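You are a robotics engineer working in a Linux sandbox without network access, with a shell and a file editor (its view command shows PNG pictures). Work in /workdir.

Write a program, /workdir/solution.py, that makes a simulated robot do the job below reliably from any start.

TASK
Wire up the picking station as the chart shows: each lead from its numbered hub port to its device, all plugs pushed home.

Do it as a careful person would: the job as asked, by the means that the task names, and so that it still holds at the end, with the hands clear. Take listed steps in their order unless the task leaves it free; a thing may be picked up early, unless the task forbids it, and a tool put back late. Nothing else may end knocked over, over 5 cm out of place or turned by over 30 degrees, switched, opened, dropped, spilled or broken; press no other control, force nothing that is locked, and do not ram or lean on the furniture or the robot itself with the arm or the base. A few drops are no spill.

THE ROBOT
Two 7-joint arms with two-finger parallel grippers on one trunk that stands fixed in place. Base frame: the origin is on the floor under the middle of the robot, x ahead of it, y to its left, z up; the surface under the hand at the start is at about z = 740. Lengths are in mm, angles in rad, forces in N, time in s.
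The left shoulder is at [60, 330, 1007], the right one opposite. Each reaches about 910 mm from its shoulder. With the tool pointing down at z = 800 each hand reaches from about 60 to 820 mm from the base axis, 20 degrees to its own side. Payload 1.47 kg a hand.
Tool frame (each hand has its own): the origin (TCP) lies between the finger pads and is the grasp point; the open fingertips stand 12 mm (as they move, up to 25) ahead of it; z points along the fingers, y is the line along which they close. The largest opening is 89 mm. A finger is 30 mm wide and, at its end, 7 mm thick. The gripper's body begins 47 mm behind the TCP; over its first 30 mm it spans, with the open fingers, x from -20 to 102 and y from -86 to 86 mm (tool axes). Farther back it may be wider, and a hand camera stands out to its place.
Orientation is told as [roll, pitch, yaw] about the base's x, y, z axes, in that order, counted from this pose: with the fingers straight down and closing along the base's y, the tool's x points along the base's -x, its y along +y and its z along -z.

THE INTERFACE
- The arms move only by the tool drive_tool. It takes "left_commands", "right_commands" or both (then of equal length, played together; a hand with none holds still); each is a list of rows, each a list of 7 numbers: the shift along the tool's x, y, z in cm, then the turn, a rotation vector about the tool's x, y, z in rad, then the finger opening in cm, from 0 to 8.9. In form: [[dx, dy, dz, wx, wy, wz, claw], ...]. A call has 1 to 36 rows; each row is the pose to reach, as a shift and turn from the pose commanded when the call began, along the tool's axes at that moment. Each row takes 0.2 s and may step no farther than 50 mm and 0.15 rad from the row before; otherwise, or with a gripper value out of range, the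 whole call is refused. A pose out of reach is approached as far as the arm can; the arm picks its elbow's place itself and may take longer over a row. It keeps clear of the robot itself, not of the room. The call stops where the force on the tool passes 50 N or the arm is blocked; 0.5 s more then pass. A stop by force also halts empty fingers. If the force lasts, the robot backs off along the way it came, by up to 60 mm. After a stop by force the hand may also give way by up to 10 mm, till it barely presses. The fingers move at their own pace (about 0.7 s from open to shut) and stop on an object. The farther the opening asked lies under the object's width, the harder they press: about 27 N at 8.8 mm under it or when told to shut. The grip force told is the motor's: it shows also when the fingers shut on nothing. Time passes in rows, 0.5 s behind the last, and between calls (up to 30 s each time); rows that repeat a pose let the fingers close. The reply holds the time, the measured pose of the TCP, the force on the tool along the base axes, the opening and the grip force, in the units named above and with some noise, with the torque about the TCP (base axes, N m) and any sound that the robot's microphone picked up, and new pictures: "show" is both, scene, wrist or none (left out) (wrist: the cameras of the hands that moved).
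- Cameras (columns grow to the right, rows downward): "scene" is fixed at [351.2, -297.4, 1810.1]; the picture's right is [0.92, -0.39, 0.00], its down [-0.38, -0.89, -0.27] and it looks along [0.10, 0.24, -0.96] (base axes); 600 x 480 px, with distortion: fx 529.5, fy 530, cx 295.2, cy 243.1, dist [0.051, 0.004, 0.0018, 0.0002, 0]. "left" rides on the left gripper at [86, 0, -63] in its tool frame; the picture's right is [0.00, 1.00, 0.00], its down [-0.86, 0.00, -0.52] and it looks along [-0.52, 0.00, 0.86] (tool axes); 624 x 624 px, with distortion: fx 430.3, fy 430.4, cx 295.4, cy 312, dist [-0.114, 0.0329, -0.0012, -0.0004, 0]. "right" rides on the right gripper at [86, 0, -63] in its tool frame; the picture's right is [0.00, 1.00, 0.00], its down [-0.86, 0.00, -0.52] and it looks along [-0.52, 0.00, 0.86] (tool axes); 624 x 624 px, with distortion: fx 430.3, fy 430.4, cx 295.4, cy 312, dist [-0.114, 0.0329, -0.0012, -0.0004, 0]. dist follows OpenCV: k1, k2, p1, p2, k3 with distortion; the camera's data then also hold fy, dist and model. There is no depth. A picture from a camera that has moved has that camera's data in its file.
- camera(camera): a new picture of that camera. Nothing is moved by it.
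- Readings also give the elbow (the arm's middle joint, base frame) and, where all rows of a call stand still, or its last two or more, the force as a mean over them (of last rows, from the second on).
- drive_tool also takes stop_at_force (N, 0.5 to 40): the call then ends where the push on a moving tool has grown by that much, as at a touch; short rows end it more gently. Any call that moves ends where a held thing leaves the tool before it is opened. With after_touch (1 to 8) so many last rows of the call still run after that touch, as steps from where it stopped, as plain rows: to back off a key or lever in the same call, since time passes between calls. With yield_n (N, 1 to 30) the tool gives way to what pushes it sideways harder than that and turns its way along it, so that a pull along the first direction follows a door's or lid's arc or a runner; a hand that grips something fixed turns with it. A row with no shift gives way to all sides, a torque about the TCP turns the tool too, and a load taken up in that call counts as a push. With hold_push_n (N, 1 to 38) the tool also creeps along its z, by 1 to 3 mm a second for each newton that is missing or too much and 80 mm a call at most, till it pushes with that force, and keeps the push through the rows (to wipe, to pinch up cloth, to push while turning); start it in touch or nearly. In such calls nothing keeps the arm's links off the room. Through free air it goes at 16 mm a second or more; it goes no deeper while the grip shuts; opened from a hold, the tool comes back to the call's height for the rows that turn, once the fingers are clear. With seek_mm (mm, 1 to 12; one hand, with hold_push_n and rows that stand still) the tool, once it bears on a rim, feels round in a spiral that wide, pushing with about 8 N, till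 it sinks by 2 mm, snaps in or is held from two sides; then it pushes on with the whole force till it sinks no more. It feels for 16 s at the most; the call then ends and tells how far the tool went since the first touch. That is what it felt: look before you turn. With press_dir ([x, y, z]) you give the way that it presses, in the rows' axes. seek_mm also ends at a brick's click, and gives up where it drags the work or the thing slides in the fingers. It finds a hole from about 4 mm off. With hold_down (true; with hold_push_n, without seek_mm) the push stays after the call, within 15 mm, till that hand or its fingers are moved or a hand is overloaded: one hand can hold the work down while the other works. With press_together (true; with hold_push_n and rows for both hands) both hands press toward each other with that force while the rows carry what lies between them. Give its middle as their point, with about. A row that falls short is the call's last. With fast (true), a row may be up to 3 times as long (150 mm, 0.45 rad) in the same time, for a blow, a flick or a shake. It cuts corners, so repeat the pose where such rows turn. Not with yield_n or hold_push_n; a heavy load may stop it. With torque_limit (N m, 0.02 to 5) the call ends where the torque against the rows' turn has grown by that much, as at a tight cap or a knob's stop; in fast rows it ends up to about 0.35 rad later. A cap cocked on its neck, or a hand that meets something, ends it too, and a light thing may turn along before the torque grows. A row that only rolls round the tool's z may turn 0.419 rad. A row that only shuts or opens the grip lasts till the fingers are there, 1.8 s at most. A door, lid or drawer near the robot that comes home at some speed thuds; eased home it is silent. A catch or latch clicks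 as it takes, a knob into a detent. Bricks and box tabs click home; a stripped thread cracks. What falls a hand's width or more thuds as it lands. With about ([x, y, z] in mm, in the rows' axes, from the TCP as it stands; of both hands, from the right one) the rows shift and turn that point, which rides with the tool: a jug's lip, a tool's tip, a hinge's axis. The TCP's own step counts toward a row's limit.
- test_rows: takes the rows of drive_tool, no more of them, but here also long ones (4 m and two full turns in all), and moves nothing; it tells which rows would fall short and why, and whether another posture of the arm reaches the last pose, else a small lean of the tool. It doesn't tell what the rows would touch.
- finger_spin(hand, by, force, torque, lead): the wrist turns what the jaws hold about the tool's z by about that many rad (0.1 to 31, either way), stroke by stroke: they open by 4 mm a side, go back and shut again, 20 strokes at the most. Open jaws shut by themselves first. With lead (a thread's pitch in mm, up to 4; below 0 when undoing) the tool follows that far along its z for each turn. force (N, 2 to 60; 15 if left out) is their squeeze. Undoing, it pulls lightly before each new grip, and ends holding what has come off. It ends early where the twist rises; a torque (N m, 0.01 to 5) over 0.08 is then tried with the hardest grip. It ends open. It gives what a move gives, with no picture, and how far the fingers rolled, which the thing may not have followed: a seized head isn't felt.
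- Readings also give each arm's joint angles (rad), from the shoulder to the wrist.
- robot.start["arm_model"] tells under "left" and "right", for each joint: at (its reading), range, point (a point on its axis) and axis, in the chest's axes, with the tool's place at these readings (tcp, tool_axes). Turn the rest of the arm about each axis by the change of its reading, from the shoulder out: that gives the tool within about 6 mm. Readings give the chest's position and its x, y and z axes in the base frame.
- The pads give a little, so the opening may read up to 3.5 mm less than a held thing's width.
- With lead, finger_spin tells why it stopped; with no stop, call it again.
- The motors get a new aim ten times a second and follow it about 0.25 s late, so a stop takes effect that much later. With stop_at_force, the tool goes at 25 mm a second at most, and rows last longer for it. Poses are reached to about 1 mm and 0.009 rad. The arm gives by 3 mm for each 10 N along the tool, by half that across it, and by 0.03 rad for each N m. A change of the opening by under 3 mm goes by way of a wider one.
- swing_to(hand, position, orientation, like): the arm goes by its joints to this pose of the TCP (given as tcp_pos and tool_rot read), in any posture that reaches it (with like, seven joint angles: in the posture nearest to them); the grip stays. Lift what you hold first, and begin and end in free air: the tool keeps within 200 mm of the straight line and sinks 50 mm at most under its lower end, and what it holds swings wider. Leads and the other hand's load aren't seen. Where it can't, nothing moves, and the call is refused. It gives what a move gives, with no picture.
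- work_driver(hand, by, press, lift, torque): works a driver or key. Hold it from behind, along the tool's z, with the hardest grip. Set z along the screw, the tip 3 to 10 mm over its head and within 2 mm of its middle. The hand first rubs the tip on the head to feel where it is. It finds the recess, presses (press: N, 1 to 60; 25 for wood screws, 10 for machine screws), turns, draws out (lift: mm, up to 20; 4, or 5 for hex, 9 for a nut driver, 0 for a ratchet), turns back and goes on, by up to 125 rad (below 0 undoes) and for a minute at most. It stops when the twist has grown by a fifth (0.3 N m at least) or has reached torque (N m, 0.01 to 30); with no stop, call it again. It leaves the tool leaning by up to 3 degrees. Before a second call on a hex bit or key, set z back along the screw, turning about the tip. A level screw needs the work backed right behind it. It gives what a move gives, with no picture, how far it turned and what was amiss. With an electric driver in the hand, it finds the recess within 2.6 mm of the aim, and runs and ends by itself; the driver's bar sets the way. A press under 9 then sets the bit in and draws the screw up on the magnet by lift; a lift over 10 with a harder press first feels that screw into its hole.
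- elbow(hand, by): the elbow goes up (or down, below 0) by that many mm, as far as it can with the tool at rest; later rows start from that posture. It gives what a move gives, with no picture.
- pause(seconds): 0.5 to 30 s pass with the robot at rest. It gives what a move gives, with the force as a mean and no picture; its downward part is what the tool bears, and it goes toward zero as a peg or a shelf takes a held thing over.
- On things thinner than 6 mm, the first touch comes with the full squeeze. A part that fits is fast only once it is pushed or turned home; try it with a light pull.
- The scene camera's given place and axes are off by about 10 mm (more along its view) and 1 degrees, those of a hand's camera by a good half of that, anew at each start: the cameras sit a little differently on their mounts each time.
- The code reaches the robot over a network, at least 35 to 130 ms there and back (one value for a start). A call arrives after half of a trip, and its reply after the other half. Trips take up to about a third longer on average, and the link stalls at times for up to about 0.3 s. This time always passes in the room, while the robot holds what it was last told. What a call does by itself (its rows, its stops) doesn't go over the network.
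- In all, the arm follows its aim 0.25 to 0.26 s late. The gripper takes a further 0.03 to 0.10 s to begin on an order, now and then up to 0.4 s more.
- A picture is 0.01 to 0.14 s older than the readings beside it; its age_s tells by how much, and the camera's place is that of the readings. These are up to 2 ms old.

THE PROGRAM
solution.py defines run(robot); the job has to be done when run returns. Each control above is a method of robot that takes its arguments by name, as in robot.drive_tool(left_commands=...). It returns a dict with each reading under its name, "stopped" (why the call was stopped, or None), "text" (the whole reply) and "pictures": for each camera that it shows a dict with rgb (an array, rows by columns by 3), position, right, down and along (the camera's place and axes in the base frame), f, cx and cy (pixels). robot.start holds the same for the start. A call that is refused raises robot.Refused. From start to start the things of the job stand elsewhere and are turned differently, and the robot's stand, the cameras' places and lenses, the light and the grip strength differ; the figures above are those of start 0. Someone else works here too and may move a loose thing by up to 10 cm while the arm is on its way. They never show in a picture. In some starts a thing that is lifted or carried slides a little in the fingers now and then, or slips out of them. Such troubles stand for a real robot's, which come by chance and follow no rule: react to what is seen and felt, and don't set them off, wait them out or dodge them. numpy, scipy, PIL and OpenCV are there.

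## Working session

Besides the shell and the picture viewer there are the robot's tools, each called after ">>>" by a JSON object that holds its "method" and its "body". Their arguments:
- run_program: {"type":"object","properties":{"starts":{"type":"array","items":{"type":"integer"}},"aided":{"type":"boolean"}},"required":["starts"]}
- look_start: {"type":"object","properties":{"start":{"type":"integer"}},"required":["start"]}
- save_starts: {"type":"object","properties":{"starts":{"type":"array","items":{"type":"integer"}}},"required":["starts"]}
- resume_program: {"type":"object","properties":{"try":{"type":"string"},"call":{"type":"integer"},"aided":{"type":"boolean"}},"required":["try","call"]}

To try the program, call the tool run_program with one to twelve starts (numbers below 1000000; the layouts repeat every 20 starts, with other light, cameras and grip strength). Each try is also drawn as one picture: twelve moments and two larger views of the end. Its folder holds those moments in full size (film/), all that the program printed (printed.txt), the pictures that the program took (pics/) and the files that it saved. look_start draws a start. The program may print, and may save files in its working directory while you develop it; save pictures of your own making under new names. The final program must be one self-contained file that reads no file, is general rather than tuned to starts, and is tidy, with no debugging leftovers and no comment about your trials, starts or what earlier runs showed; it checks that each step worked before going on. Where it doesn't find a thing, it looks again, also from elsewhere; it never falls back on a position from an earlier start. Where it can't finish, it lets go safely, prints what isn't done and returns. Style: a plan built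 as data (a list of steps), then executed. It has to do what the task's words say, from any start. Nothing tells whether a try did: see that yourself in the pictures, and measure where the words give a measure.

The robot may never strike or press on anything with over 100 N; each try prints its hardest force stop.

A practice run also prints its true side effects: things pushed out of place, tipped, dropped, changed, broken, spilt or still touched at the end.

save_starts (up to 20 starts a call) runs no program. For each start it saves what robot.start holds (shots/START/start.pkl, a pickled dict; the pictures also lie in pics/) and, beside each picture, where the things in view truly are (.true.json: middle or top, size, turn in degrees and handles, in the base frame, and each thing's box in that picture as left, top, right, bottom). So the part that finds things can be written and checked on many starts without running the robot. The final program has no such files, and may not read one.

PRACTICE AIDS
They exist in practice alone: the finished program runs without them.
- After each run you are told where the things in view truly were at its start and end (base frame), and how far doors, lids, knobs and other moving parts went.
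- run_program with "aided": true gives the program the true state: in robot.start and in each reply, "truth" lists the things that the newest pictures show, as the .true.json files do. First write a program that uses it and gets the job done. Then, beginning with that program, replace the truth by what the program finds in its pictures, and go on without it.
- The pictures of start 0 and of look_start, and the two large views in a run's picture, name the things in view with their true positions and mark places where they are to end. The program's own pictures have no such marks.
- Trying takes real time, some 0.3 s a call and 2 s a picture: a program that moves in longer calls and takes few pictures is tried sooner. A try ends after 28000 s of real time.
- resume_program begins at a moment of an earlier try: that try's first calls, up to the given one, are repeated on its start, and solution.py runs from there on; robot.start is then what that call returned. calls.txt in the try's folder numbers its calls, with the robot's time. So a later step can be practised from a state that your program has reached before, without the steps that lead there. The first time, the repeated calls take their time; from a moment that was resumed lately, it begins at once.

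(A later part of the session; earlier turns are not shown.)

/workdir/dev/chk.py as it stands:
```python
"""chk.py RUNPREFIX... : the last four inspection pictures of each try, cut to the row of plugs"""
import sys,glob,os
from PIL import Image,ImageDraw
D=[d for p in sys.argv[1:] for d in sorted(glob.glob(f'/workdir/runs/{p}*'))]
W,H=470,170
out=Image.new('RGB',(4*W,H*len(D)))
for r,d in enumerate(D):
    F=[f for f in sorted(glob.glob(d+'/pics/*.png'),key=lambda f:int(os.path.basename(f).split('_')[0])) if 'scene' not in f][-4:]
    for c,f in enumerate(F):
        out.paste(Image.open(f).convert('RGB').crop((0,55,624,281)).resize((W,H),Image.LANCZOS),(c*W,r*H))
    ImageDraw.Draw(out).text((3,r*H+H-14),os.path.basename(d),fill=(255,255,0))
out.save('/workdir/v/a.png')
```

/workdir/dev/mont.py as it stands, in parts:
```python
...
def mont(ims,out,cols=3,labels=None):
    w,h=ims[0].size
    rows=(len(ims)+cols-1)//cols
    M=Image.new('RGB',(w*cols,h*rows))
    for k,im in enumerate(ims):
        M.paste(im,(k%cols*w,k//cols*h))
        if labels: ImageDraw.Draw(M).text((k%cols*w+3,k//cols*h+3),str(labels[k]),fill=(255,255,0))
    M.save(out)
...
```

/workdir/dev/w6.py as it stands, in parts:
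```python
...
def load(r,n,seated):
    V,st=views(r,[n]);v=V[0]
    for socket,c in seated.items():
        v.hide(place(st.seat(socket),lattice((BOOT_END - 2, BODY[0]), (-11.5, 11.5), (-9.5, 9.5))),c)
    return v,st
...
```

View /workdir/v/b.png

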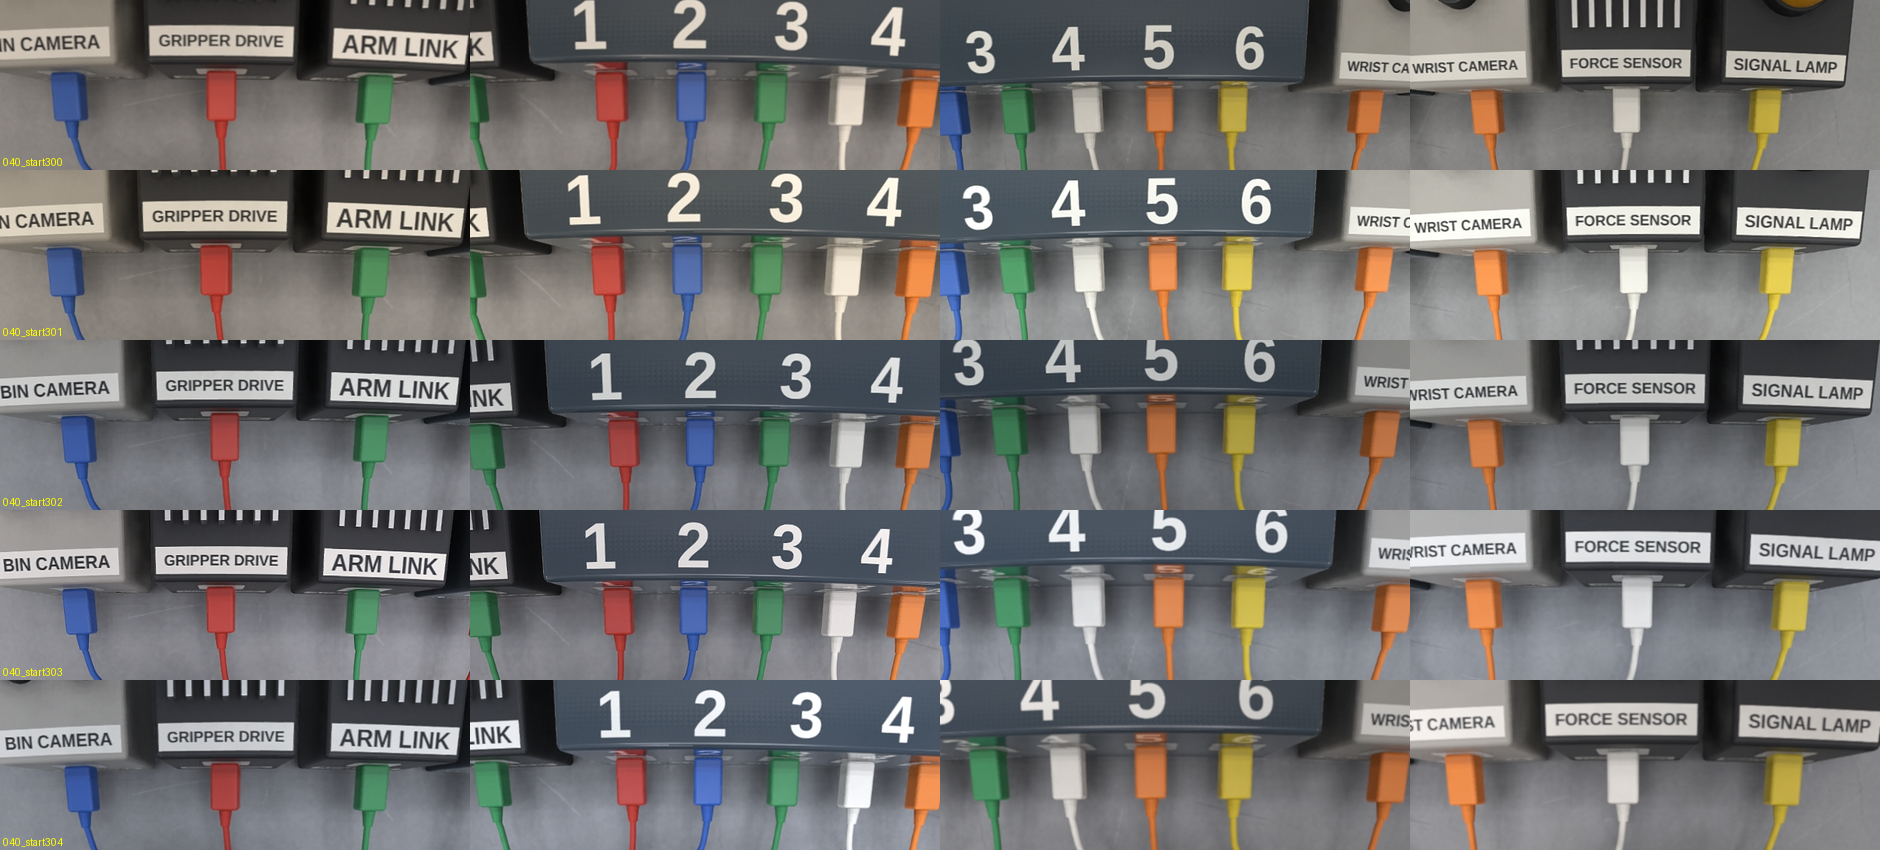

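View /workdir/v/a.png

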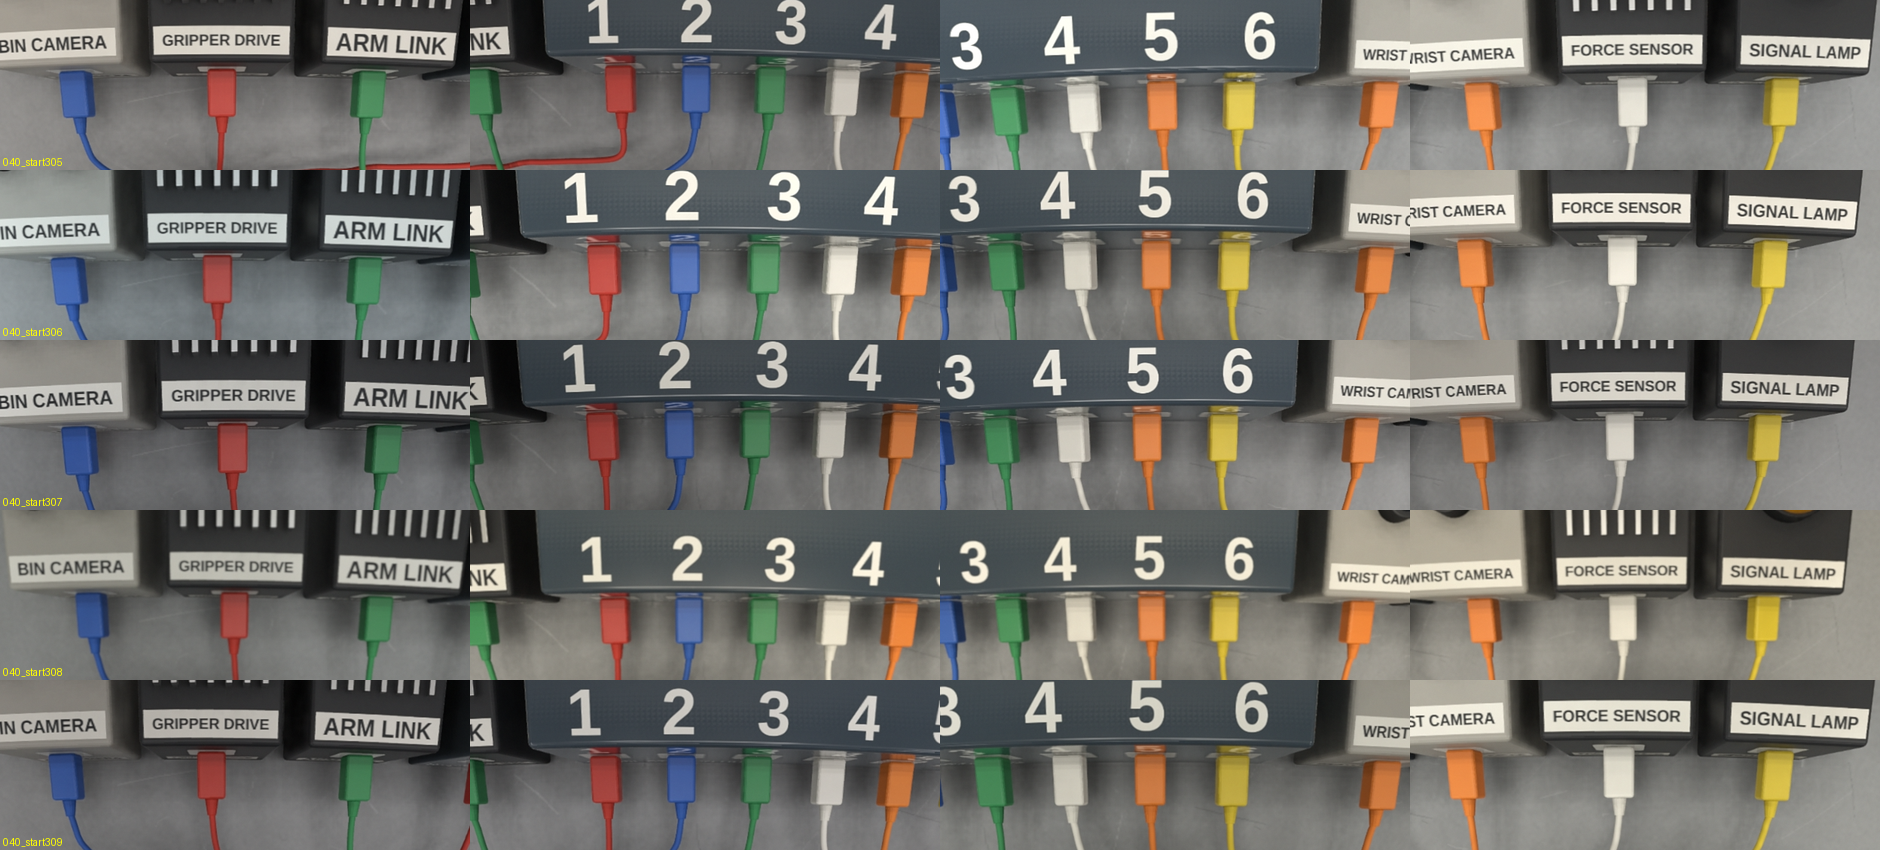

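>>> {"method": "run_program", "body": {"starts": [310,311,312,313,314,315,316,317,318,319]}}

```text
start 310: the program ran to its end; ended at 923 s after 324 calls; force stops 0; side effects: none; picture: runs/041_start310/film.png
truly, at the start (base frame, mm): blue lead middle [396.0, 282.0, 742.0]; blue plug middle [341.0, 175.0, 746.0], turned 163.0 degrees; blue plug middle [383.0, 162.0, 746.0], turned 163.0 degrees; red lead middle [515.0, 245.0, 742.0]; red plug middle [540.0, 127.0, 746.0], turned -158.0 degrees; red plug middle [580.0, 144.0, 746.0], turned -158.0 degrees; green lead middle [377.0, 55.0, 742.0]; green plug middle [347.0, -64.0, 746.0], turned 176.0 degrees; green plug middle [391.0, -67.0, 746.0], turned 176.0 degrees; orange lead middle [533.0, -97.0, 742.0]; orange plug middle [499.0, 19.0, 746.0], turned 6.0 degrees; orange plug middle [543.0, 23.0, 746.0], turned 6.0 degrees; white lead middle [376.0, -369.0, 742.0]; white plug middle [359.0, -247.0, 746.0], turned -2.0 degrees; white plug middle [403.0, -249.0, 746.0], turned -2.0 degrees; yellow lead middle [546.0, -303.0, 742.0]
truly, at the end (base frame, mm): blue lead middle [500.0, 227.0, 772.0]; blue plug middle [580.0, 69.0, 785.0], turned -90.0 degrees; red lead middle [472.0, 205.0, 761.0]; red plug middle [581.0, 115.0, 785.0], turned -90.0 degrees; green lead middle [471.0, 116.0, 764.0]; green plug middle [582.0, 23.0, 785.0], turned -90.0 degrees; green plug middle [582.0, 205.0, 785.0], turned -90.0 degrees; orange lead middle [467.0, -137.0, 761.0]; orange plug middle [580.0, -69.0, 785.0], turned -90.0 degrees; orange plug middle [581.0, -205.0, 785.0], turned -90.0 degrees; white lead middle [486.0, -158.0, 769.0]; white plug middle [583.0, -23.0, 785.0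], turned -90.0 degrees; white plug middle [583.0, -295.0, 785.0], turned -90.0 degrees; yellow lead middle [488.0, -249.0, 762.0]; yellow plug middle [581.0, -115.0, 784.0], turned -90.0 degrees; yellow plug middle [581.0, -385.0, 785.0], turned -90.0 degrees
yellow lead: the fingers did not get down beside the plug

start 311: the program ran to its end; ended at 870 s after 309 calls; force stops 0; side effects: none; picture: runs/041_start311/film.png
truly, at the start (base frame, mm): blue lead middle [320.0, 259.0, 742.0]; blue plug middle [337.0, 139.0, 746.0], turned -161.0 degrees; blue plug middle [379.0, 153.0, 746.0], turned -161.0 degrees; red lead middle [503.0, 273.0, 742.0]; red plug middle [492.0, 152.0, 746.0], turned -175.0 degrees; red plug middle [535.0, 156.0, 746.0], turned -175.0 degrees; green lead middle [359.0, 64.0, 753.0]; green plug middle [331.0, -52.0, 746.0], turned -169.0 degrees; green plug middle [374.0, -43.0, 746.0], turned -169.0 degrees; orange lead middle [544.0, -65.0, 742.0]; orange plug middle [497.0, 46.0, 746.0], turned 12.0 degrees; orange plug middle [540.0, 56.0, 746.0], turned 12.0 degrees; white lead middle [296.0, -293.0, 741.0]; white plug middle [339.0, -178.0, 746.0], turned -31.0 degrees; white plug middle [377.0, -200.0, 746.0], turned -31.0 degrees; yellow lead middle [480.0, -412.0, 742.0]
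truly, at the end (base frame, mm): blue lead middle [500.0, 177.0, 772.0]; blue plug middle [580.0, 19.0, 785.0], turned -90.0 degrees; red lead middle [472.0, 155.0, 761.0]; red plug middle [581.0, 65.0, 785.0], turned -90.0 degrees; red plug middle [581.0, 245.0, 785.0], turned -90.0 degrees; green lead middle [474.0, 77.0, 772.0]; green plug middle [582.0, -27.0, 785.0], turned -90.0 degrees; green plug middle [582.0, 155.0, 785.0], turned -90.0 degrees; orange lead middle [479.0, -185.0, 764.0]; orange plug middle [580.0, -119.0, 785.0], turned -90.0 degrees; white lead middle [487.0, -210.0, 767.0]; white plug middle [583.0, -73.0, 785.0], turned -90.0 degrees; white plug middle [583.0, -345.0, 785.0], turned -90.0 degrees; yellow lead middle [489.0, -298.0, 759.0]; yellow plug middle [581.0, -165.0, 785.0], turned -90.0 degrees; yellow plug middle [581.0, -435.0, 785.0], turned -90.0 degrees

start 312: the program ran to its end; ended at 1693 s after 626 calls; force stops 0; side effects: none; picture: runs/041_start312/film.png
truly, at the start (base frame, mm): blue lead middle [376.0, 194.0, 742.0]; blue plug middle [285.0, 114.0, 746.0], turned 144.0 degrees; blue plug middle [320.0, 87.0, 746.0], turned 142.0 degrees; red lead middle [389.0, 268.0, 745.0]; red plug middle [426.0, 151.0, 747.0], turned -152.0 degrees; red plug middle [476.0, 183.0, 747.0], turned -146.0 degrees; green lead middle [378.0, -100.0, 742.0]; green plug middle [322.0, -211.0, 746.0], turned 169.0 degrees; green plug middle [377.0, -224.0, 747.0], turned 167.0 degrees; orange lead middle [402.0, -118.0, 743.0]; orange plug middle [421.0, 2.0, 747.0], turned -20.0 degrees; orange plug middle [461.0, -15.0, 746.0], turned -23.0 degrees; white lead middle [281.0, -419.0, 742.0];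 white plug middle [296.0, -296.0, 746.0], turned -17.0 degrees; white plug middle [338.0, -310.0, 746.0], turned -17.0 degrees; yellow lead middle [422.0, -426.0, 742.0]
truly, at the end (base frame, mm): blue lead middle [462.0, 126.0, 770.0]; blue plug middle [530.0, -31.0, 785.0], turned -90.0 degrees; blue plug middle [530.0, 285.0, 785.0], turned -90.0 degrees; red lead middle [425.0, 122.0, 760.0]; red plug middle [531.0, 15.0, 785.0], turned -90.0 degrees; red plug middle [531.0, 195.0, 785.0], turned -90.0 degrees; green lead middle [343.0, 106.0, 754.0]; green plug middle [367.0, 294.0, 747.0], turned -40.0 degrees; green plug middle [378.0, -73.0, 750.0], turned -112.0 degrees; orange lead middle [450.0, -206.0, 765.0]; orange plug middle [530.0, -169.0, 785.0], turned -90.0 degrees; orange plug middle [530.0, -305.0, 785.0], turned -90.0 degrees; white lead middle [453.0, -236.0, 760.0]; white plug middle [533.0, -123.0, 785.0], turned -91.0 degrees; white plug middle [533.0, -395.0, 785.0], turned -91.0 degrees; yellow lead middle [446.0, -365.0, 763.0]
green lead: the plug did not go into HUB 3
green lead: the right hand did not get to [ 346.14 -144.81  794.82   -0.95    0.      1.64]: out of reach
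WRIST CAMERA: there is no plug in WRIST CAMERA
the left hand did not get to [ 3.5440e+02  3.4827e+02  8.4110e+02 -0.0000e+00  1.8000e-01 -1.5600e+00]: stopped in row 19 (left hand): the force on the tool changed by as much as was asked; the commanded pose now lies on the row's line, as far along as the tool got
Not done: the green lead is not plugged into HUB 3
Not done: the green lead is not plugged into ARM LINK

start 313: the program ran to its end; ended at 783 s after 266 calls; force stops 0; side effects: none; picture: runs/041_start313/film.png
truly, at the start (base frame, mm): blue lead middle [344.0, 272.0, 742.0]; blue plug middle [303.0, 159.0, 746.0], turned 171.0 degrees; blue plug middle [347.0, 152.0, 746.0], turned 171.0 degrees; red lead middle [499.0, 260.0, 742.0]; red plug middle [475.0, 141.0, 746.0], turned 179.0 degrees; red plug middle [519.0, 141.0, 746.0], turned 179.0 degrees; green lead middle [309.0, 32.0, 742.0]; green plug middle [273.0, -85.0, 746.0], turned 173.0 degrees; green plug middle [317.0, -91.0, 746.0], turned 173.0 degrees; orange lead middle [462.0, -144.0, 742.0]; orange plug middle [468.0, -24.0, 746.0], turned -14.0 degrees; orange plug middle [511.0, -34.0, 746.0], turned -13.0 degrees; white lead middle [282.0, -377.0, 742.0]; white plug middle [313.0, -258.0, 746.0], turned -25.0 degrees; white plug middle [353.0, -277.0, 746.0], turned -25.0 degrees; yellow lead middle [503.0, -313.0, 742.0]
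truly, at the end (base frame, mm): blue lead middle [450.0, 177.0, 772.0]; blue plug middle [530.0, 19.0, 785.0], turned -90.0 degrees; blue plug middle [530.0, 335.0, 785.0], turned -90.0 degrees; red lead middle [422.0, 156.0, 761.0]; red plug middle [531.0, 65.0, 785.0], turned -90.0 degrees; red plug middle [531.0, 245.0, 785.0], turned -90.0 degrees; green lead middle [421.0, 66.0, 764.0]; green plug middle [532.0, -27.0, 785.0], turned -90.0 degrees; green plug middle [532.0, 155.0, 785.0], turned -90.0 degrees; orange lead middle [417.0, -187.0, 762.0]; orange plug middle [531.0, -119.0, 785.0], turned -90.0 degrees; orange plug middle [531.0, -255.0, 785.0], turned -90.0 degrees; white lead middle [436.0, -208.0, 769.0]; white plug middle [533.0, -73.0, 785.0], turned -90.0 degrees; white plug middle [533.0, -345.0, 785.0], turned -90.0 degrees; yellow lead middle [438.0, -298.0, 763.0]

start 314: the program ran to its end; ended at 642 s after 218 calls; force stops 0; side effects: none; picture: runs/041_start314/film.png
truly, at the start (base frame, mm): blue lead middle [341.0, 364.0, 742.0]; blue plug middle [293.0, 253.0, 746.0], turned 167.0 degrees; blue plug middle [335.0, 243.0, 746.0], turned 167.0 degrees; red lead middle [446.0, 287.0, 742.0]; red plug middle [411.0, 171.0, 746.0], turned 174.0 degrees; red plug middle [454.0, 167.0, 746.0], turned 174.0 degrees; green lead middle [315.0, 43.0, 742.0]; green plug middle [279.0, -74.0, 746.0], turned 173.0 degrees; green plug middle [323.0, -79.0, 746.0], turned 173.0 degrees; orange lead middle [397.0, -124.0, 742.0]; orange plug middle [364.0, -9.0, 746.0], turned 6.0 degrees; orange plug middle [407.0, -4.0, 746.0], turned 6.0 degrees; white lead middle [283.0, -331.0, 742.0]; white plug middle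 [260.0, -210.0, 746.0], turned 0.0 degrees; white plug middle [304.0, -210.0, 746.0], turned 0.0 degrees; yellow lead middle [481.0, -365.0, 742.0]
truly, at the end (base frame, mm): blue lead middle [450.0, 227.0, 772.0]; blue plug middle [530.0, 69.0, 785.0], turned -90.0 degrees; blue plug middle [530.0, 385.0, 785.0], turned -90.0 degrees; red lead middle [422.0, 206.0, 761.0]; red plug middle [531.0, 115.0, 785.0], turned -90.0 degrees; red plug middle [531.0, 295.0, 785.0], turned -90.0 degrees; green lead middle [421.0, 116.0, 764.0]; green plug middle [532.0, 23.0, 785.0], turned -90.0 degrees; green plug middle [532.0, 205.0, 785.0], turned -90.0 degrees; orange lead middle [418.0, -137.0, 762.0]; orange plug middle [531.0, -69.0, 785.0], turned -90.0 degrees; white lead middle [436.0, -159.0, 769.0]; white plug middle [533.0, -23.0, 785.0], turned -90.0 degrees; white plug middle [533.0, -295.0, 785.0], turned -90.0 degrees; yellow lead middle [438.0, -250.0, 763.0]; yellow plug middle [531.0, -385.0, 785.0], turned -90.0 degrees

start 315: the program ran to its end; ended at 653 s after 228 calls; force stops 0; side effects: none; picture: runs/041_start315/film.png
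truly, at the start (base frame, mm): blue lead middle [407.0, 239.0, 742.0]; blue plug middle [369.0, 124.0, 746.0], turned 172.0 degrees; blue plug middle [413.0, 118.0, 746.0], turned 172.0 degrees; red lead middle [518.0, 211.0, 742.0]; red plug middle [536.0, 91.0, 746.0], turned -161.0 degrees; red plug middle [578.0, 106.0, 746.0], turned -161.0 degrees; green lead middle [444.0, 23.0, 742.0]; green plug middle [376.0, -79.0, 746.0], turned 157.0 degrees; green plug middle [417.0, -97.0, 746.0], turned 157.0 degrees; orange lead middle [515.0, -167.0, 742.0]; orange plug middle [539.0, -46.0, 746.0], turned -37.0 degrees; orange plug middle [574.0, -72.0, 746.0], turned -37.0 degrees; white lead middle [475.0, -342.0, 742.0]; white plug middle [423.0, -230.0, 746.0], turned 15.0 degrees; white plug middle [465.0, -219.0, 746.0], turned 14.0 degrees; yellow lead middle [500.0, -452.0, 743.0]
truly, at the end (base frame, mm): blue lead middle [550.0, 126.0, 771.0]; blue plug middle [630.0, -31.0, 785.0], turned -90.0 degrees; blue plug middle [630.0, 285.0, 785.0], turned -90.0 degrees; red lead middle [522.0, 107.0, 761.0]; red plug middle [631.0, 15.0, 785.0], turned -90.0 degrees; red plug middle [631.0, 195.0, 785.0], turned -90.0 degrees; green lead middle [521.0, 16.0, 764.0]; green plug middle [632.0, -77.0, 785.0], turned -90.0 degrees; green plug middle [633.0, 105.0, 785.0], turned -90.0 degrees; orange lead middle [520.0, -253.0, 762.0]; orange plug middle [630.0, -169.0, 785.0], turned -90.0 degrees; orange plug middle [630.0, -305.0, 785.0], turned -90.0 degrees; white lead middle [536.0, -259.0, 768.0]; white plug middle [633.0, -123.0, 785.0], turned -90.0 degrees; white plug middle [633.0, -395.0, 785.0], turned -90.0 degrees; yellow lead middle [537.0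, -351.0, 764.0]

start 316: the program ran to its end; ended at 709 s after 256 calls; force stops 0; side effects: none; picture: runs/041_start316/film.png
truly, at the start (base frame, mm): blue lead middle [375.0, 207.0, 742.0]; blue plug middle [338.0, 92.0, 746.0], turned 173.0 degrees; blue plug middle [381.0, 86.0, 746.0], turned 173.0 degrees; red lead middle [417.0, 317.0, 742.0]; red plug middle [457.0, 203.0, 746.0], turned -150.0 degrees; red plug middle [495.0, 225.0, 746.0], turned -150.0 degrees; green lead middle [402.0, 17.0, 742.0]; green plug middle [424.0, -77.0, 746.0], turned 174.0 degrees; green plug middle [468.0, -82.0, 746.0], turned 174.0 degrees; orange lead middle [510.0, -95.0, 742.0]; orange plug middle [480.0, 22.0, 746.0], turned 4.0 degrees; orange plug middle [524.0, 25.0, 746.0], turned 4.0 degrees; white lead middle [337.0, -314.0, 742.0]; white plug middle [338.0, -191.0, 746.0], turned -11.0 degrees; white plug middle [381.0, -199.0, 746.0], turned -11.0 degrees; yellow lead middle [526.0, -405.0, 742.0]
truly, at the end (base frame, mm): blue lead middle [500.0, 177.0, 772.0]; blue plug middle [580.0, 19.0, 785.0], turned -90.0 degrees; blue plug middle [580.0, 335.0, 785.0], turned -90.0 degrees; red lead middle [472.0, 156.0, 762.0]; red plug middle [581.0, 65.0, 785.0], turned -90.0 degrees; red plug middle [581.0, 245.0, 785.0], turned -90.0 degrees; green lead middle [475.0, 48.0, 764.0]; green plug middle [582.0, -27.0, 785.0], turned -90.0 degrees; green plug middle [582.0, 155.0, 785.0], turned -90.0 degrees; orange lead middle [467.0, -187.0, 761.0]; orange plug middle [581.0, -119.0, 785.0], turned -90.0 degrees; orange plug middle [580.0, -254.0, 784.0], turned -91.0 degrees; white lead middle [486.0, -208.0, 769.0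]; white plug middle [583.0, -73.0, 785.0], turned -90.0 degrees; white plug middle [583.0, -345.0, 785.0], turned -90.0 degrees; yellow lead middle [488.0, -300.0, 763.0]

start 317: the program ran to its end; ended at 767 s after 277 calls; force stops 0; side effects: none; picture: runs/041_start317/film.png
truly, at the start (base frame, mm): blue lead middle [392.0, 313.0, 742.0]; blue plug middle [360.0, 196.0, 746.0], turned 175.0 degrees; blue plug middle [403.0, 193.0, 746.0], turned 175.0 degrees; red lead middle [456.0, 235.0, 742.0]; red plug middle [399.0, 126.0, 746.0], turned 168.0 degrees; red plug middle [442.0, 117.0, 746.0], turned 168.0 degrees; green lead middle [341.0, 41.0, 742.0]; green plug middle [340.0, -82.0, 746.0], turned -170.0 degrees; green plug middle [383.0, -74.0, 746.0], turned -170.0 degrees; orange lead middle [489.0, 10.0, 742.0]; orange plug middle [481.0, 130.0, 746.0], turned -7.0 degrees; orange plug middle [525.0, 125.0, 746.0], turned -7.0 degrees; white lead middle [334.0, -423.0, 742.0]; white plug middle [338.0, -300.0, 746.0], turned -12.0 degrees; white plug middle [381.0, -309.0, 746.0], turned -12.0 degrees; yellow lead middle [556.0, -372.0, 742.0]
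truly, at the end (base frame, mm): blue lead middle [499.0, 175.0, 772.0]; blue plug middle [580.0, 19.0, 785.0], turned -90.0 degrees; blue plug middle [580.0, 334.0, 786.0], turned -87.0 degrees; red lead middle [472.0, 160.0, 762.0]; red plug middle [581.0, 65.0, 785.0], turned -90.0 degrees; red plug middle [581.0, 245.0, 785.0], turned -90.0 degrees; green lead middle [471.0, 66.0, 764.0]; green plug middle [582.0, -27.0, 785.0], turned -90.0 degrees; green plug middle [582.0, 155.0, 785.0], turned -90.0 degrees; orange lead middle [468.0, -187.0, 761.0]; orange plug middle [581.0, -119.0, 785.0], turned -90.0 degrees; orange plug middle [581.0, -255.0, 785.0], turned -90.0 degrees; white lead middle [486.0, -209.0, 769.0]; white plug middle [583.0, -73.0, 785.0], turned -90.0 degrees; white plug middle [583.0, -345.0, 785.0], turned -90.0 degrees; yellow lead middle [488.0, -299.0, 762.0]

start 318: the program ran to its end; ended at 729 s after 258 calls; force stops 0; side effects: none; picture: runs/041_start318/film.png
truly, at the start (base frame, mm): blue lead middle [360.0, 262.0, 742.0]; blue plug middle [336.0, 144.0, 746.0], turned 179.0 degrees; blue plug middle [380.0, 144.0, 746.0], turned 179.0 degrees; red lead middle [558.0, 286.0, 742.0]; red plug middle [501.0, 184.0, 746.0], turned 152.0 degrees; red plug middle [540.0, 164.0, 746.0], turned 152.0 degrees; green lead middle [356.0, -43.0, 742.0]; green plug middle [379.0, -163.0, 746.0], turned -159.0 degrees; green plug middle [420.0, -148.0, 746.0], turned -159.0 degrees; orange lead middle [460.0, -45.0, 742.0]; orange plug middle [461.0, 76.0, 746.0], turned -11.0 degrees; orange plug middle [504.0, 67.0, 746.0], turned -11.0 degrees; white lead middle [443.0, -514.0, 742.0]; white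 plug middle [381.0, -407.0, 746.0], turned 20.0 degrees; white plug middle [422.0, -392.0, 746.0], turned 20.0 degrees; yellow lead middle [453.0, -434.0, 745.0]
truly, at the end (base frame, mm): blue lead middle [500.0, 126.0, 771.0]; blue plug middle [580.0, -31.0, 785.0], turned -90.0 degrees; blue plug middle [580.0, 285.0, 785.0], turned -90.0 degrees; red lead middle [472.0, 99.0, 761.0]; red plug middle [581.0, 15.0, 785.0], turned -90.0 degrees; red plug middle [581.0, 195.0, 785.0], turned -90.0 degrees; green lead middle [471.0, 16.0, 763.0]; green plug middle [582.0, -77.0, 785.0], turned -90.0 degrees; green plug middle [582.0, 105.0, 785.0], turned -90.0 degrees; orange lead middle [468.0, -240.0, 762.0]; orange plug middle [581.0, -169.0, 785.0], turned -90.0 degrees; orange plug middle [580.0, -305.0, 785.0], turned -90.0 degrees; white lead middle [486.0, -259.0, 769.0]; white plug middle [583.0, -123.0, 785.0], turned -90.0 degrees; white plug middle [583.0, -395.0, 785.0], turned -90.0 degrees; yellow lead middle [488.0, -352.0, 763.0]

start 319: the program ran to its end; ended at 733 s after 253 calls; force stops 0; side effects: none; picture: runs/041_start319/film.png
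truly, at the start (base frame, mm): blue lead middle [312.0, 251.0, 742.0]; blue plug middle [314.0, 130.0, 746.0], turned -168.0 degrees; blue plug middle [357.0, 139.0, 746.0], turned -169.0 degrees; red lead middle [379.0, 157.0, 743.0]; red plug middle [404.0, 36.0, 746.0], turned -144.0 degrees; red plug middle [439.0, 62.0, 746.0], turned -144.0 degrees; green lead middle [332.0, -116.0, 742.0]; green plug middle [308.0, -237.0, 746.0], turned 179.0 degrees; green plug middle [352.0, -237.0, 746.0], turned 179.0 degrees; orange lead middle [407.0, -167.0, 742.0]; orange plug middle [408.0, -45.0, 746.0], turned -15.0 degrees; orange plug middle [451.0, -57.0, 746.0], turned -15.0 degrees; white lead middle [349.0, -465.0, 742.0]; white plug middle [318.0, -345.0, 746.0], turned 4.0 degrees; white plug middle [362.0, -342.0, 746.0], turned 4.0 degrees; yellow lead middle [518.0, -396.0, 742.0]
truly, at the end (base frame, mm): blue lead middle [450.0, 77.0, 771.0]; blue plug middle [531.0, -81.0, 785.0], turned -90.0 degrees; blue plug middle [530.0, 235.0, 785.0], turned -90.0 degrees; red lead middle [424.0, 66.0, 762.0]; red plug middle [531.0, -35.0, 785.0], turned -90.0 degrees; red plug middle [531.0, 145.0, 785.0], turned -90.0 degrees; green lead middle [421.0, -34.0, 764.0]; green plug middle [533.0, -127.0, 785.0], turned -90.0 degrees; green plug middle [532.0, 55.0, 785.0], turned -90.0 degrees; orange lead middle [418.0, -292.0, 762.0]; orange plug middle [531.0, -219.0, 785.0], turned -90.0 degrees; orange plug middle [531.0, -355.0, 785.0], turned -90.0 degrees; white lead middle [436.0, -308.0, 769.0]; white plug middle [533.0, -173.0, 785.0], turned -90.0 degrees; white plug middle [533.0, -445.0, 785.0], turned -90.0 degrees; yellow lead middle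 [439.0, -396.0, 763.0]
```

```bash
cd /workdir/dev; python3 chk.py 041_start310 041_start311 041_start313 041_start314 041_start315 041_start316 041_start317 041_start318 041_start319; ls ../runs/041_start312; ls ../runs/041_start312/pics | grep -c png; ls ../runs/041_start312/pics | tail -4; sed -n '300,305p' ../runs/041_start312/calls.txt; cat ../runs/041_start312/pics/$(ls ../runs/041_start312/pics | grep json | tail -1) | head -c 700
```

```text
calls.txt
film
film.png
pics
printed.txt
solution.py
170
685_right.json
685_right.png
686_right.json
686_right.png
300 850.8 s drive_tool
301 851.8 s drive_tool
302 853.5 s drive_tool
303 854.9 s drive_tool
304 860.1 s drive_tool
305 862.2 s drive_tool
{"position": [521.0, -398.2, 985.3], "right": [-0.0026, -1.0, -0.0009], "down": [-0.971, 0.0023, 0.2392], "along": [-0.2392, 0.0014, -0.971], "f": 430.3, "cx": 295.4, "cy": 312.0, "fy": 430.4, "dist": [-0.114, 0.0329, -0.0012, -0.0004, 0], "model": "radial", "age_s": 0.046}
```

View /workdir/v/a.png

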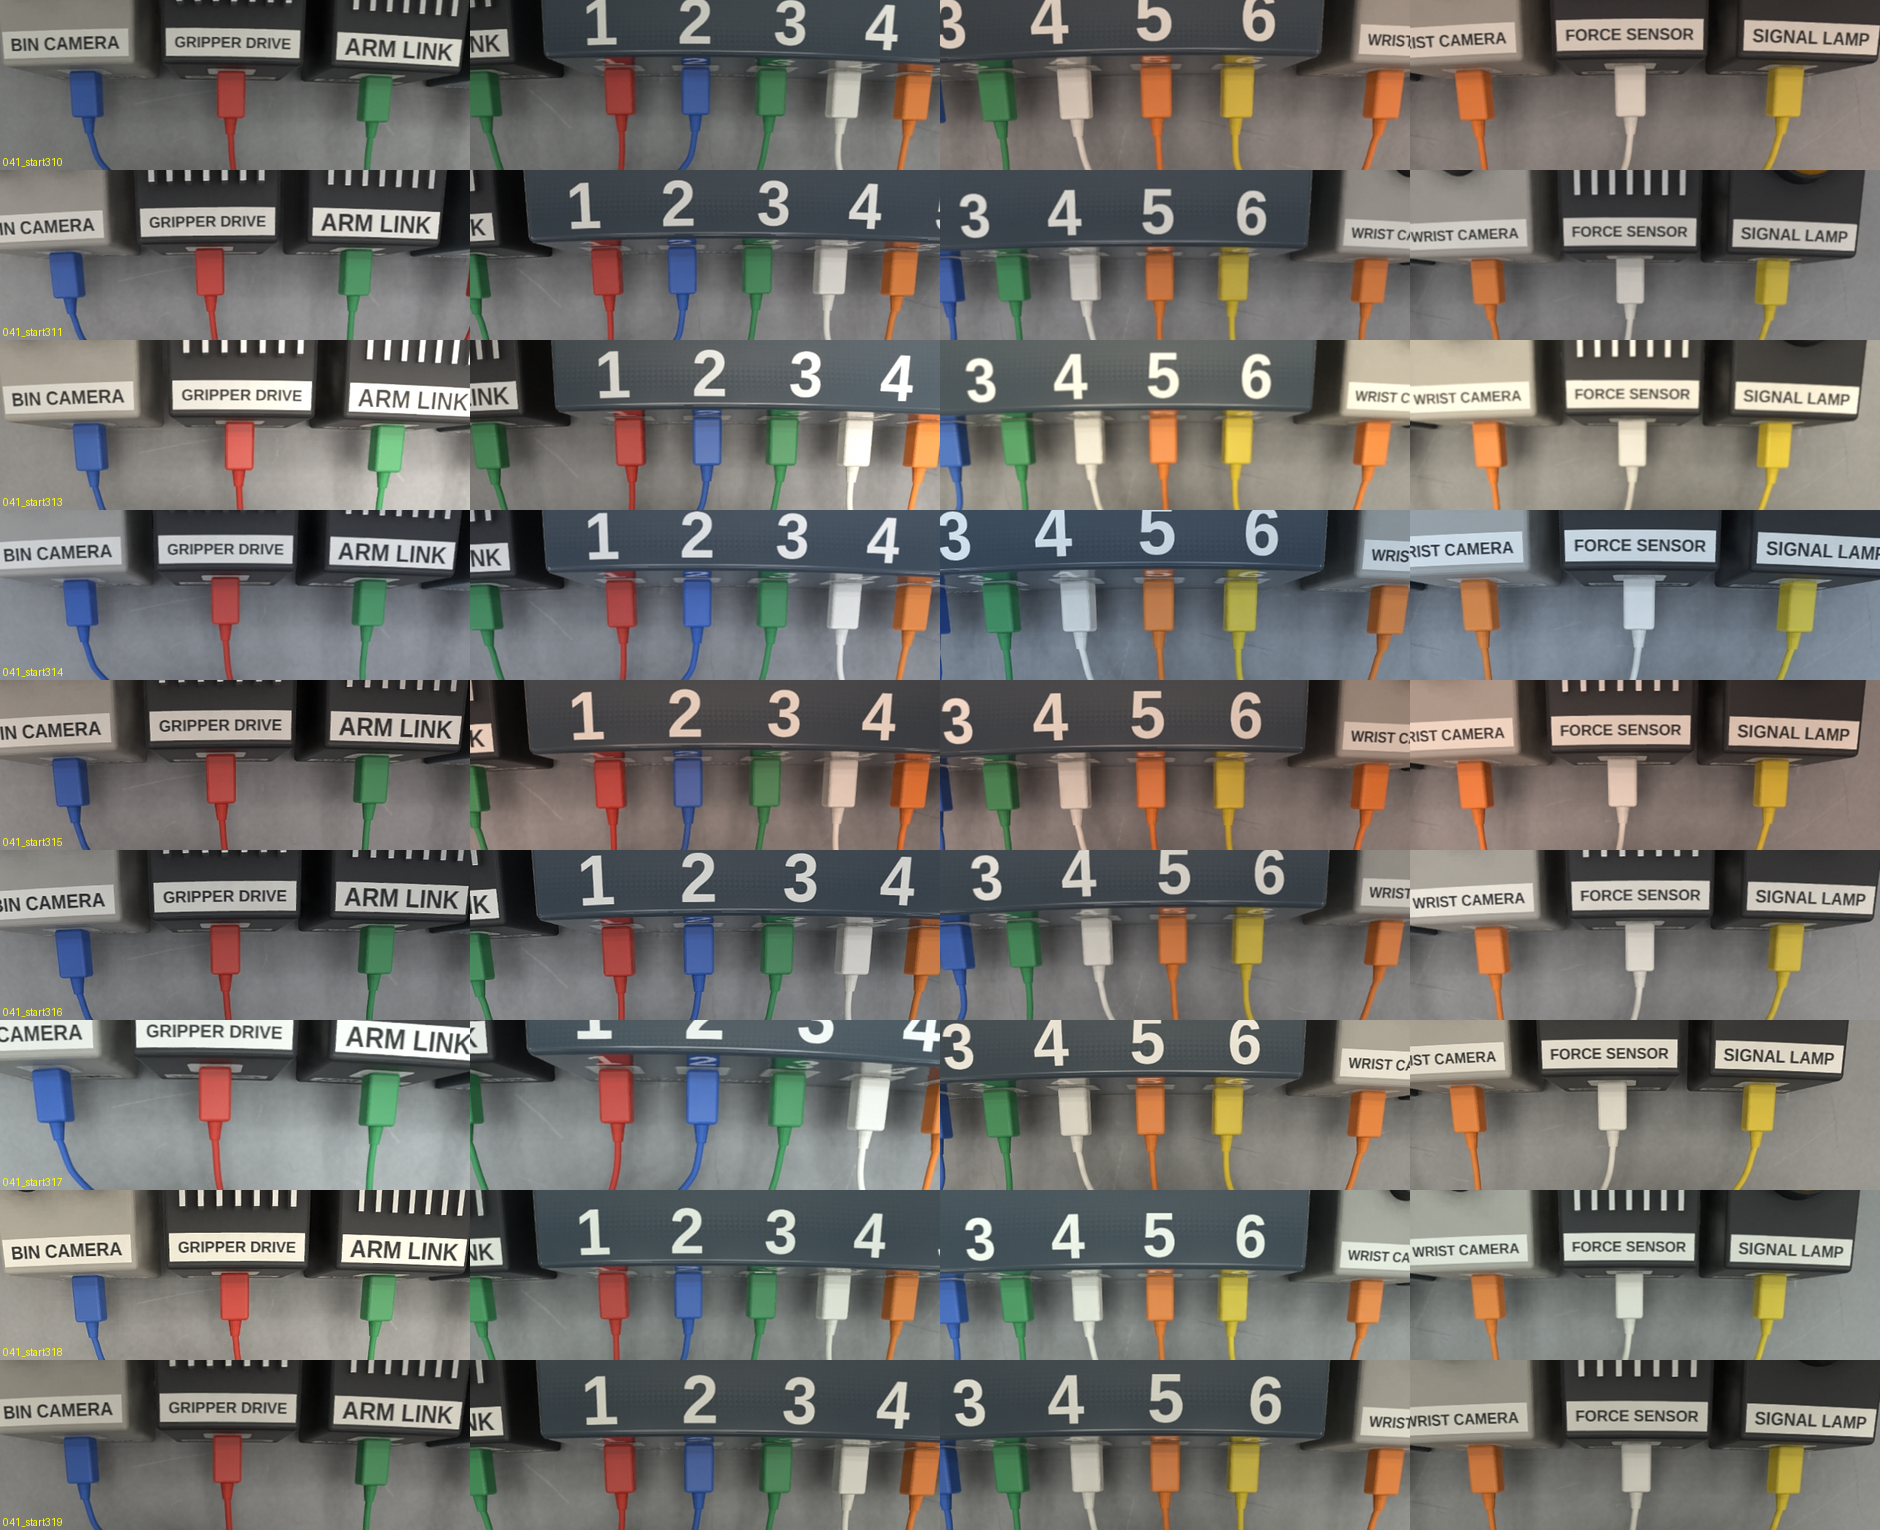

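```bash
cd /workdir/dev; cat > ov.py <<'E'
"""ov.py RUN [first last size] : overview pictures of a try without trace"""
import sys,glob,os,json,mont
from PIL import Image
d=sorted(glob.glob(f'/workdir/runs/{sys.argv[1]}*'))[0]
F=[f for f in sorted(glob.glob(d+'/pics/*.png'),key=lambda f:int(os.path.basename(f).split('_')[0])) if 'scene' not in f]
O=[]
for i,f in enumerate(F):
    j=json.load(open(f[:-4]+'.json'))
    if j['position'][2]>1000 and j['along'][0]<-0.4: O.append((os.path.basename(f)[:-4],f,j))
if len(sys.argv)<3: print([(n,round(j['position'][1])) for n,f,j in O])
else:
    a,b,size=map(int,sys.argv[2:5]); O=[o for o in O if a<=int(o[0].split('_')[0])<=b]
    mont.mont([Image.open(f).convert('RGB').crop((0,0,624,450)).resize((size,size*450//624),Image.LANCZOS) for n,f,j in O],'/workdir/v/a.png',1900//size,[o[0] for o in O])
E
python3 ov.py 041_start312; cat mont.py
```

```text
[('030_right', -350), ('039_right', -351), ('040_right', -350), ('064_right', -338), ('085_right', -258), ('104_right', -237), ('123_right', -237), ('124_right', -238), ('126_left', 9), ('146_right', -18), ('167_right', -259), ('168_right', -312), ('188_left', 128), ('207_left', 102), ('208_left', 104), ('212_left', 296), ('226_left', 194), ('243_left', 128), ('244_left', 86), ('265_left', 16), ('266_left', 11), ('269_right', -180), ('281_right', -179), ('308_right', -186), ('327_right', -186), ('344_right', -242), ('360_right', -266), ('378_right', -329), ('379_right', -302), ('380_right', -500), ('381_right', -106), ('388_left', 48), ('401_right', -12), ('402_right', -102), ('409_left', 50), ('451_right', -240), ('453_left', 4), ('455_right', -230), ('476_left', 13), ('478_right', -5), ('502_left', -4), ('523_right', -19), ('564_left', 12), ('566_right', -10), ('581_right', -25), ('596_right',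 -32), ('629_left', 13), ('631_right', -32), ('647_right', -42), ('663_right', -57)]
import sys
from PIL import Image, ImageDraw
def mont(ims,out,cols=3,labels=None):
    w,h=ims[0].size
    rows=(len(ims)+cols-1)//cols
    M=Image.new('RGB',(w*cols,h*rows))
    for k,im in enumerate(ims):
        M.paste(im,(k%cols*w,k//cols*h))
        if labels: ImageDraw.Draw(M).text((k%cols*w+3,k//cols*h+3),str(labels[k]),fill=(255,255,0))
    M.save(out)
if __name__=='__main__':
    out,cols,size=sys.argv[1],int(sys.argv[2]),int(sys.argv[3])
    ims=[]
    for f in sys.argv[4:]:
        im=Image.open(f).convert('RGB')
        if im.size[0]==im.size[1]: im=im.rotate(180)
        ims.append(im.resize((size,size*im.size[1]//im.size[0]),Image.LANCZOS))
    mont(ims,out,cols,[f.split('/')[-1] for f in sys.argv[4:]])
```

```bash
cd /workdir/dev; python3 ov.py 041_start312 266 402 630
```

```text
(no output)
```

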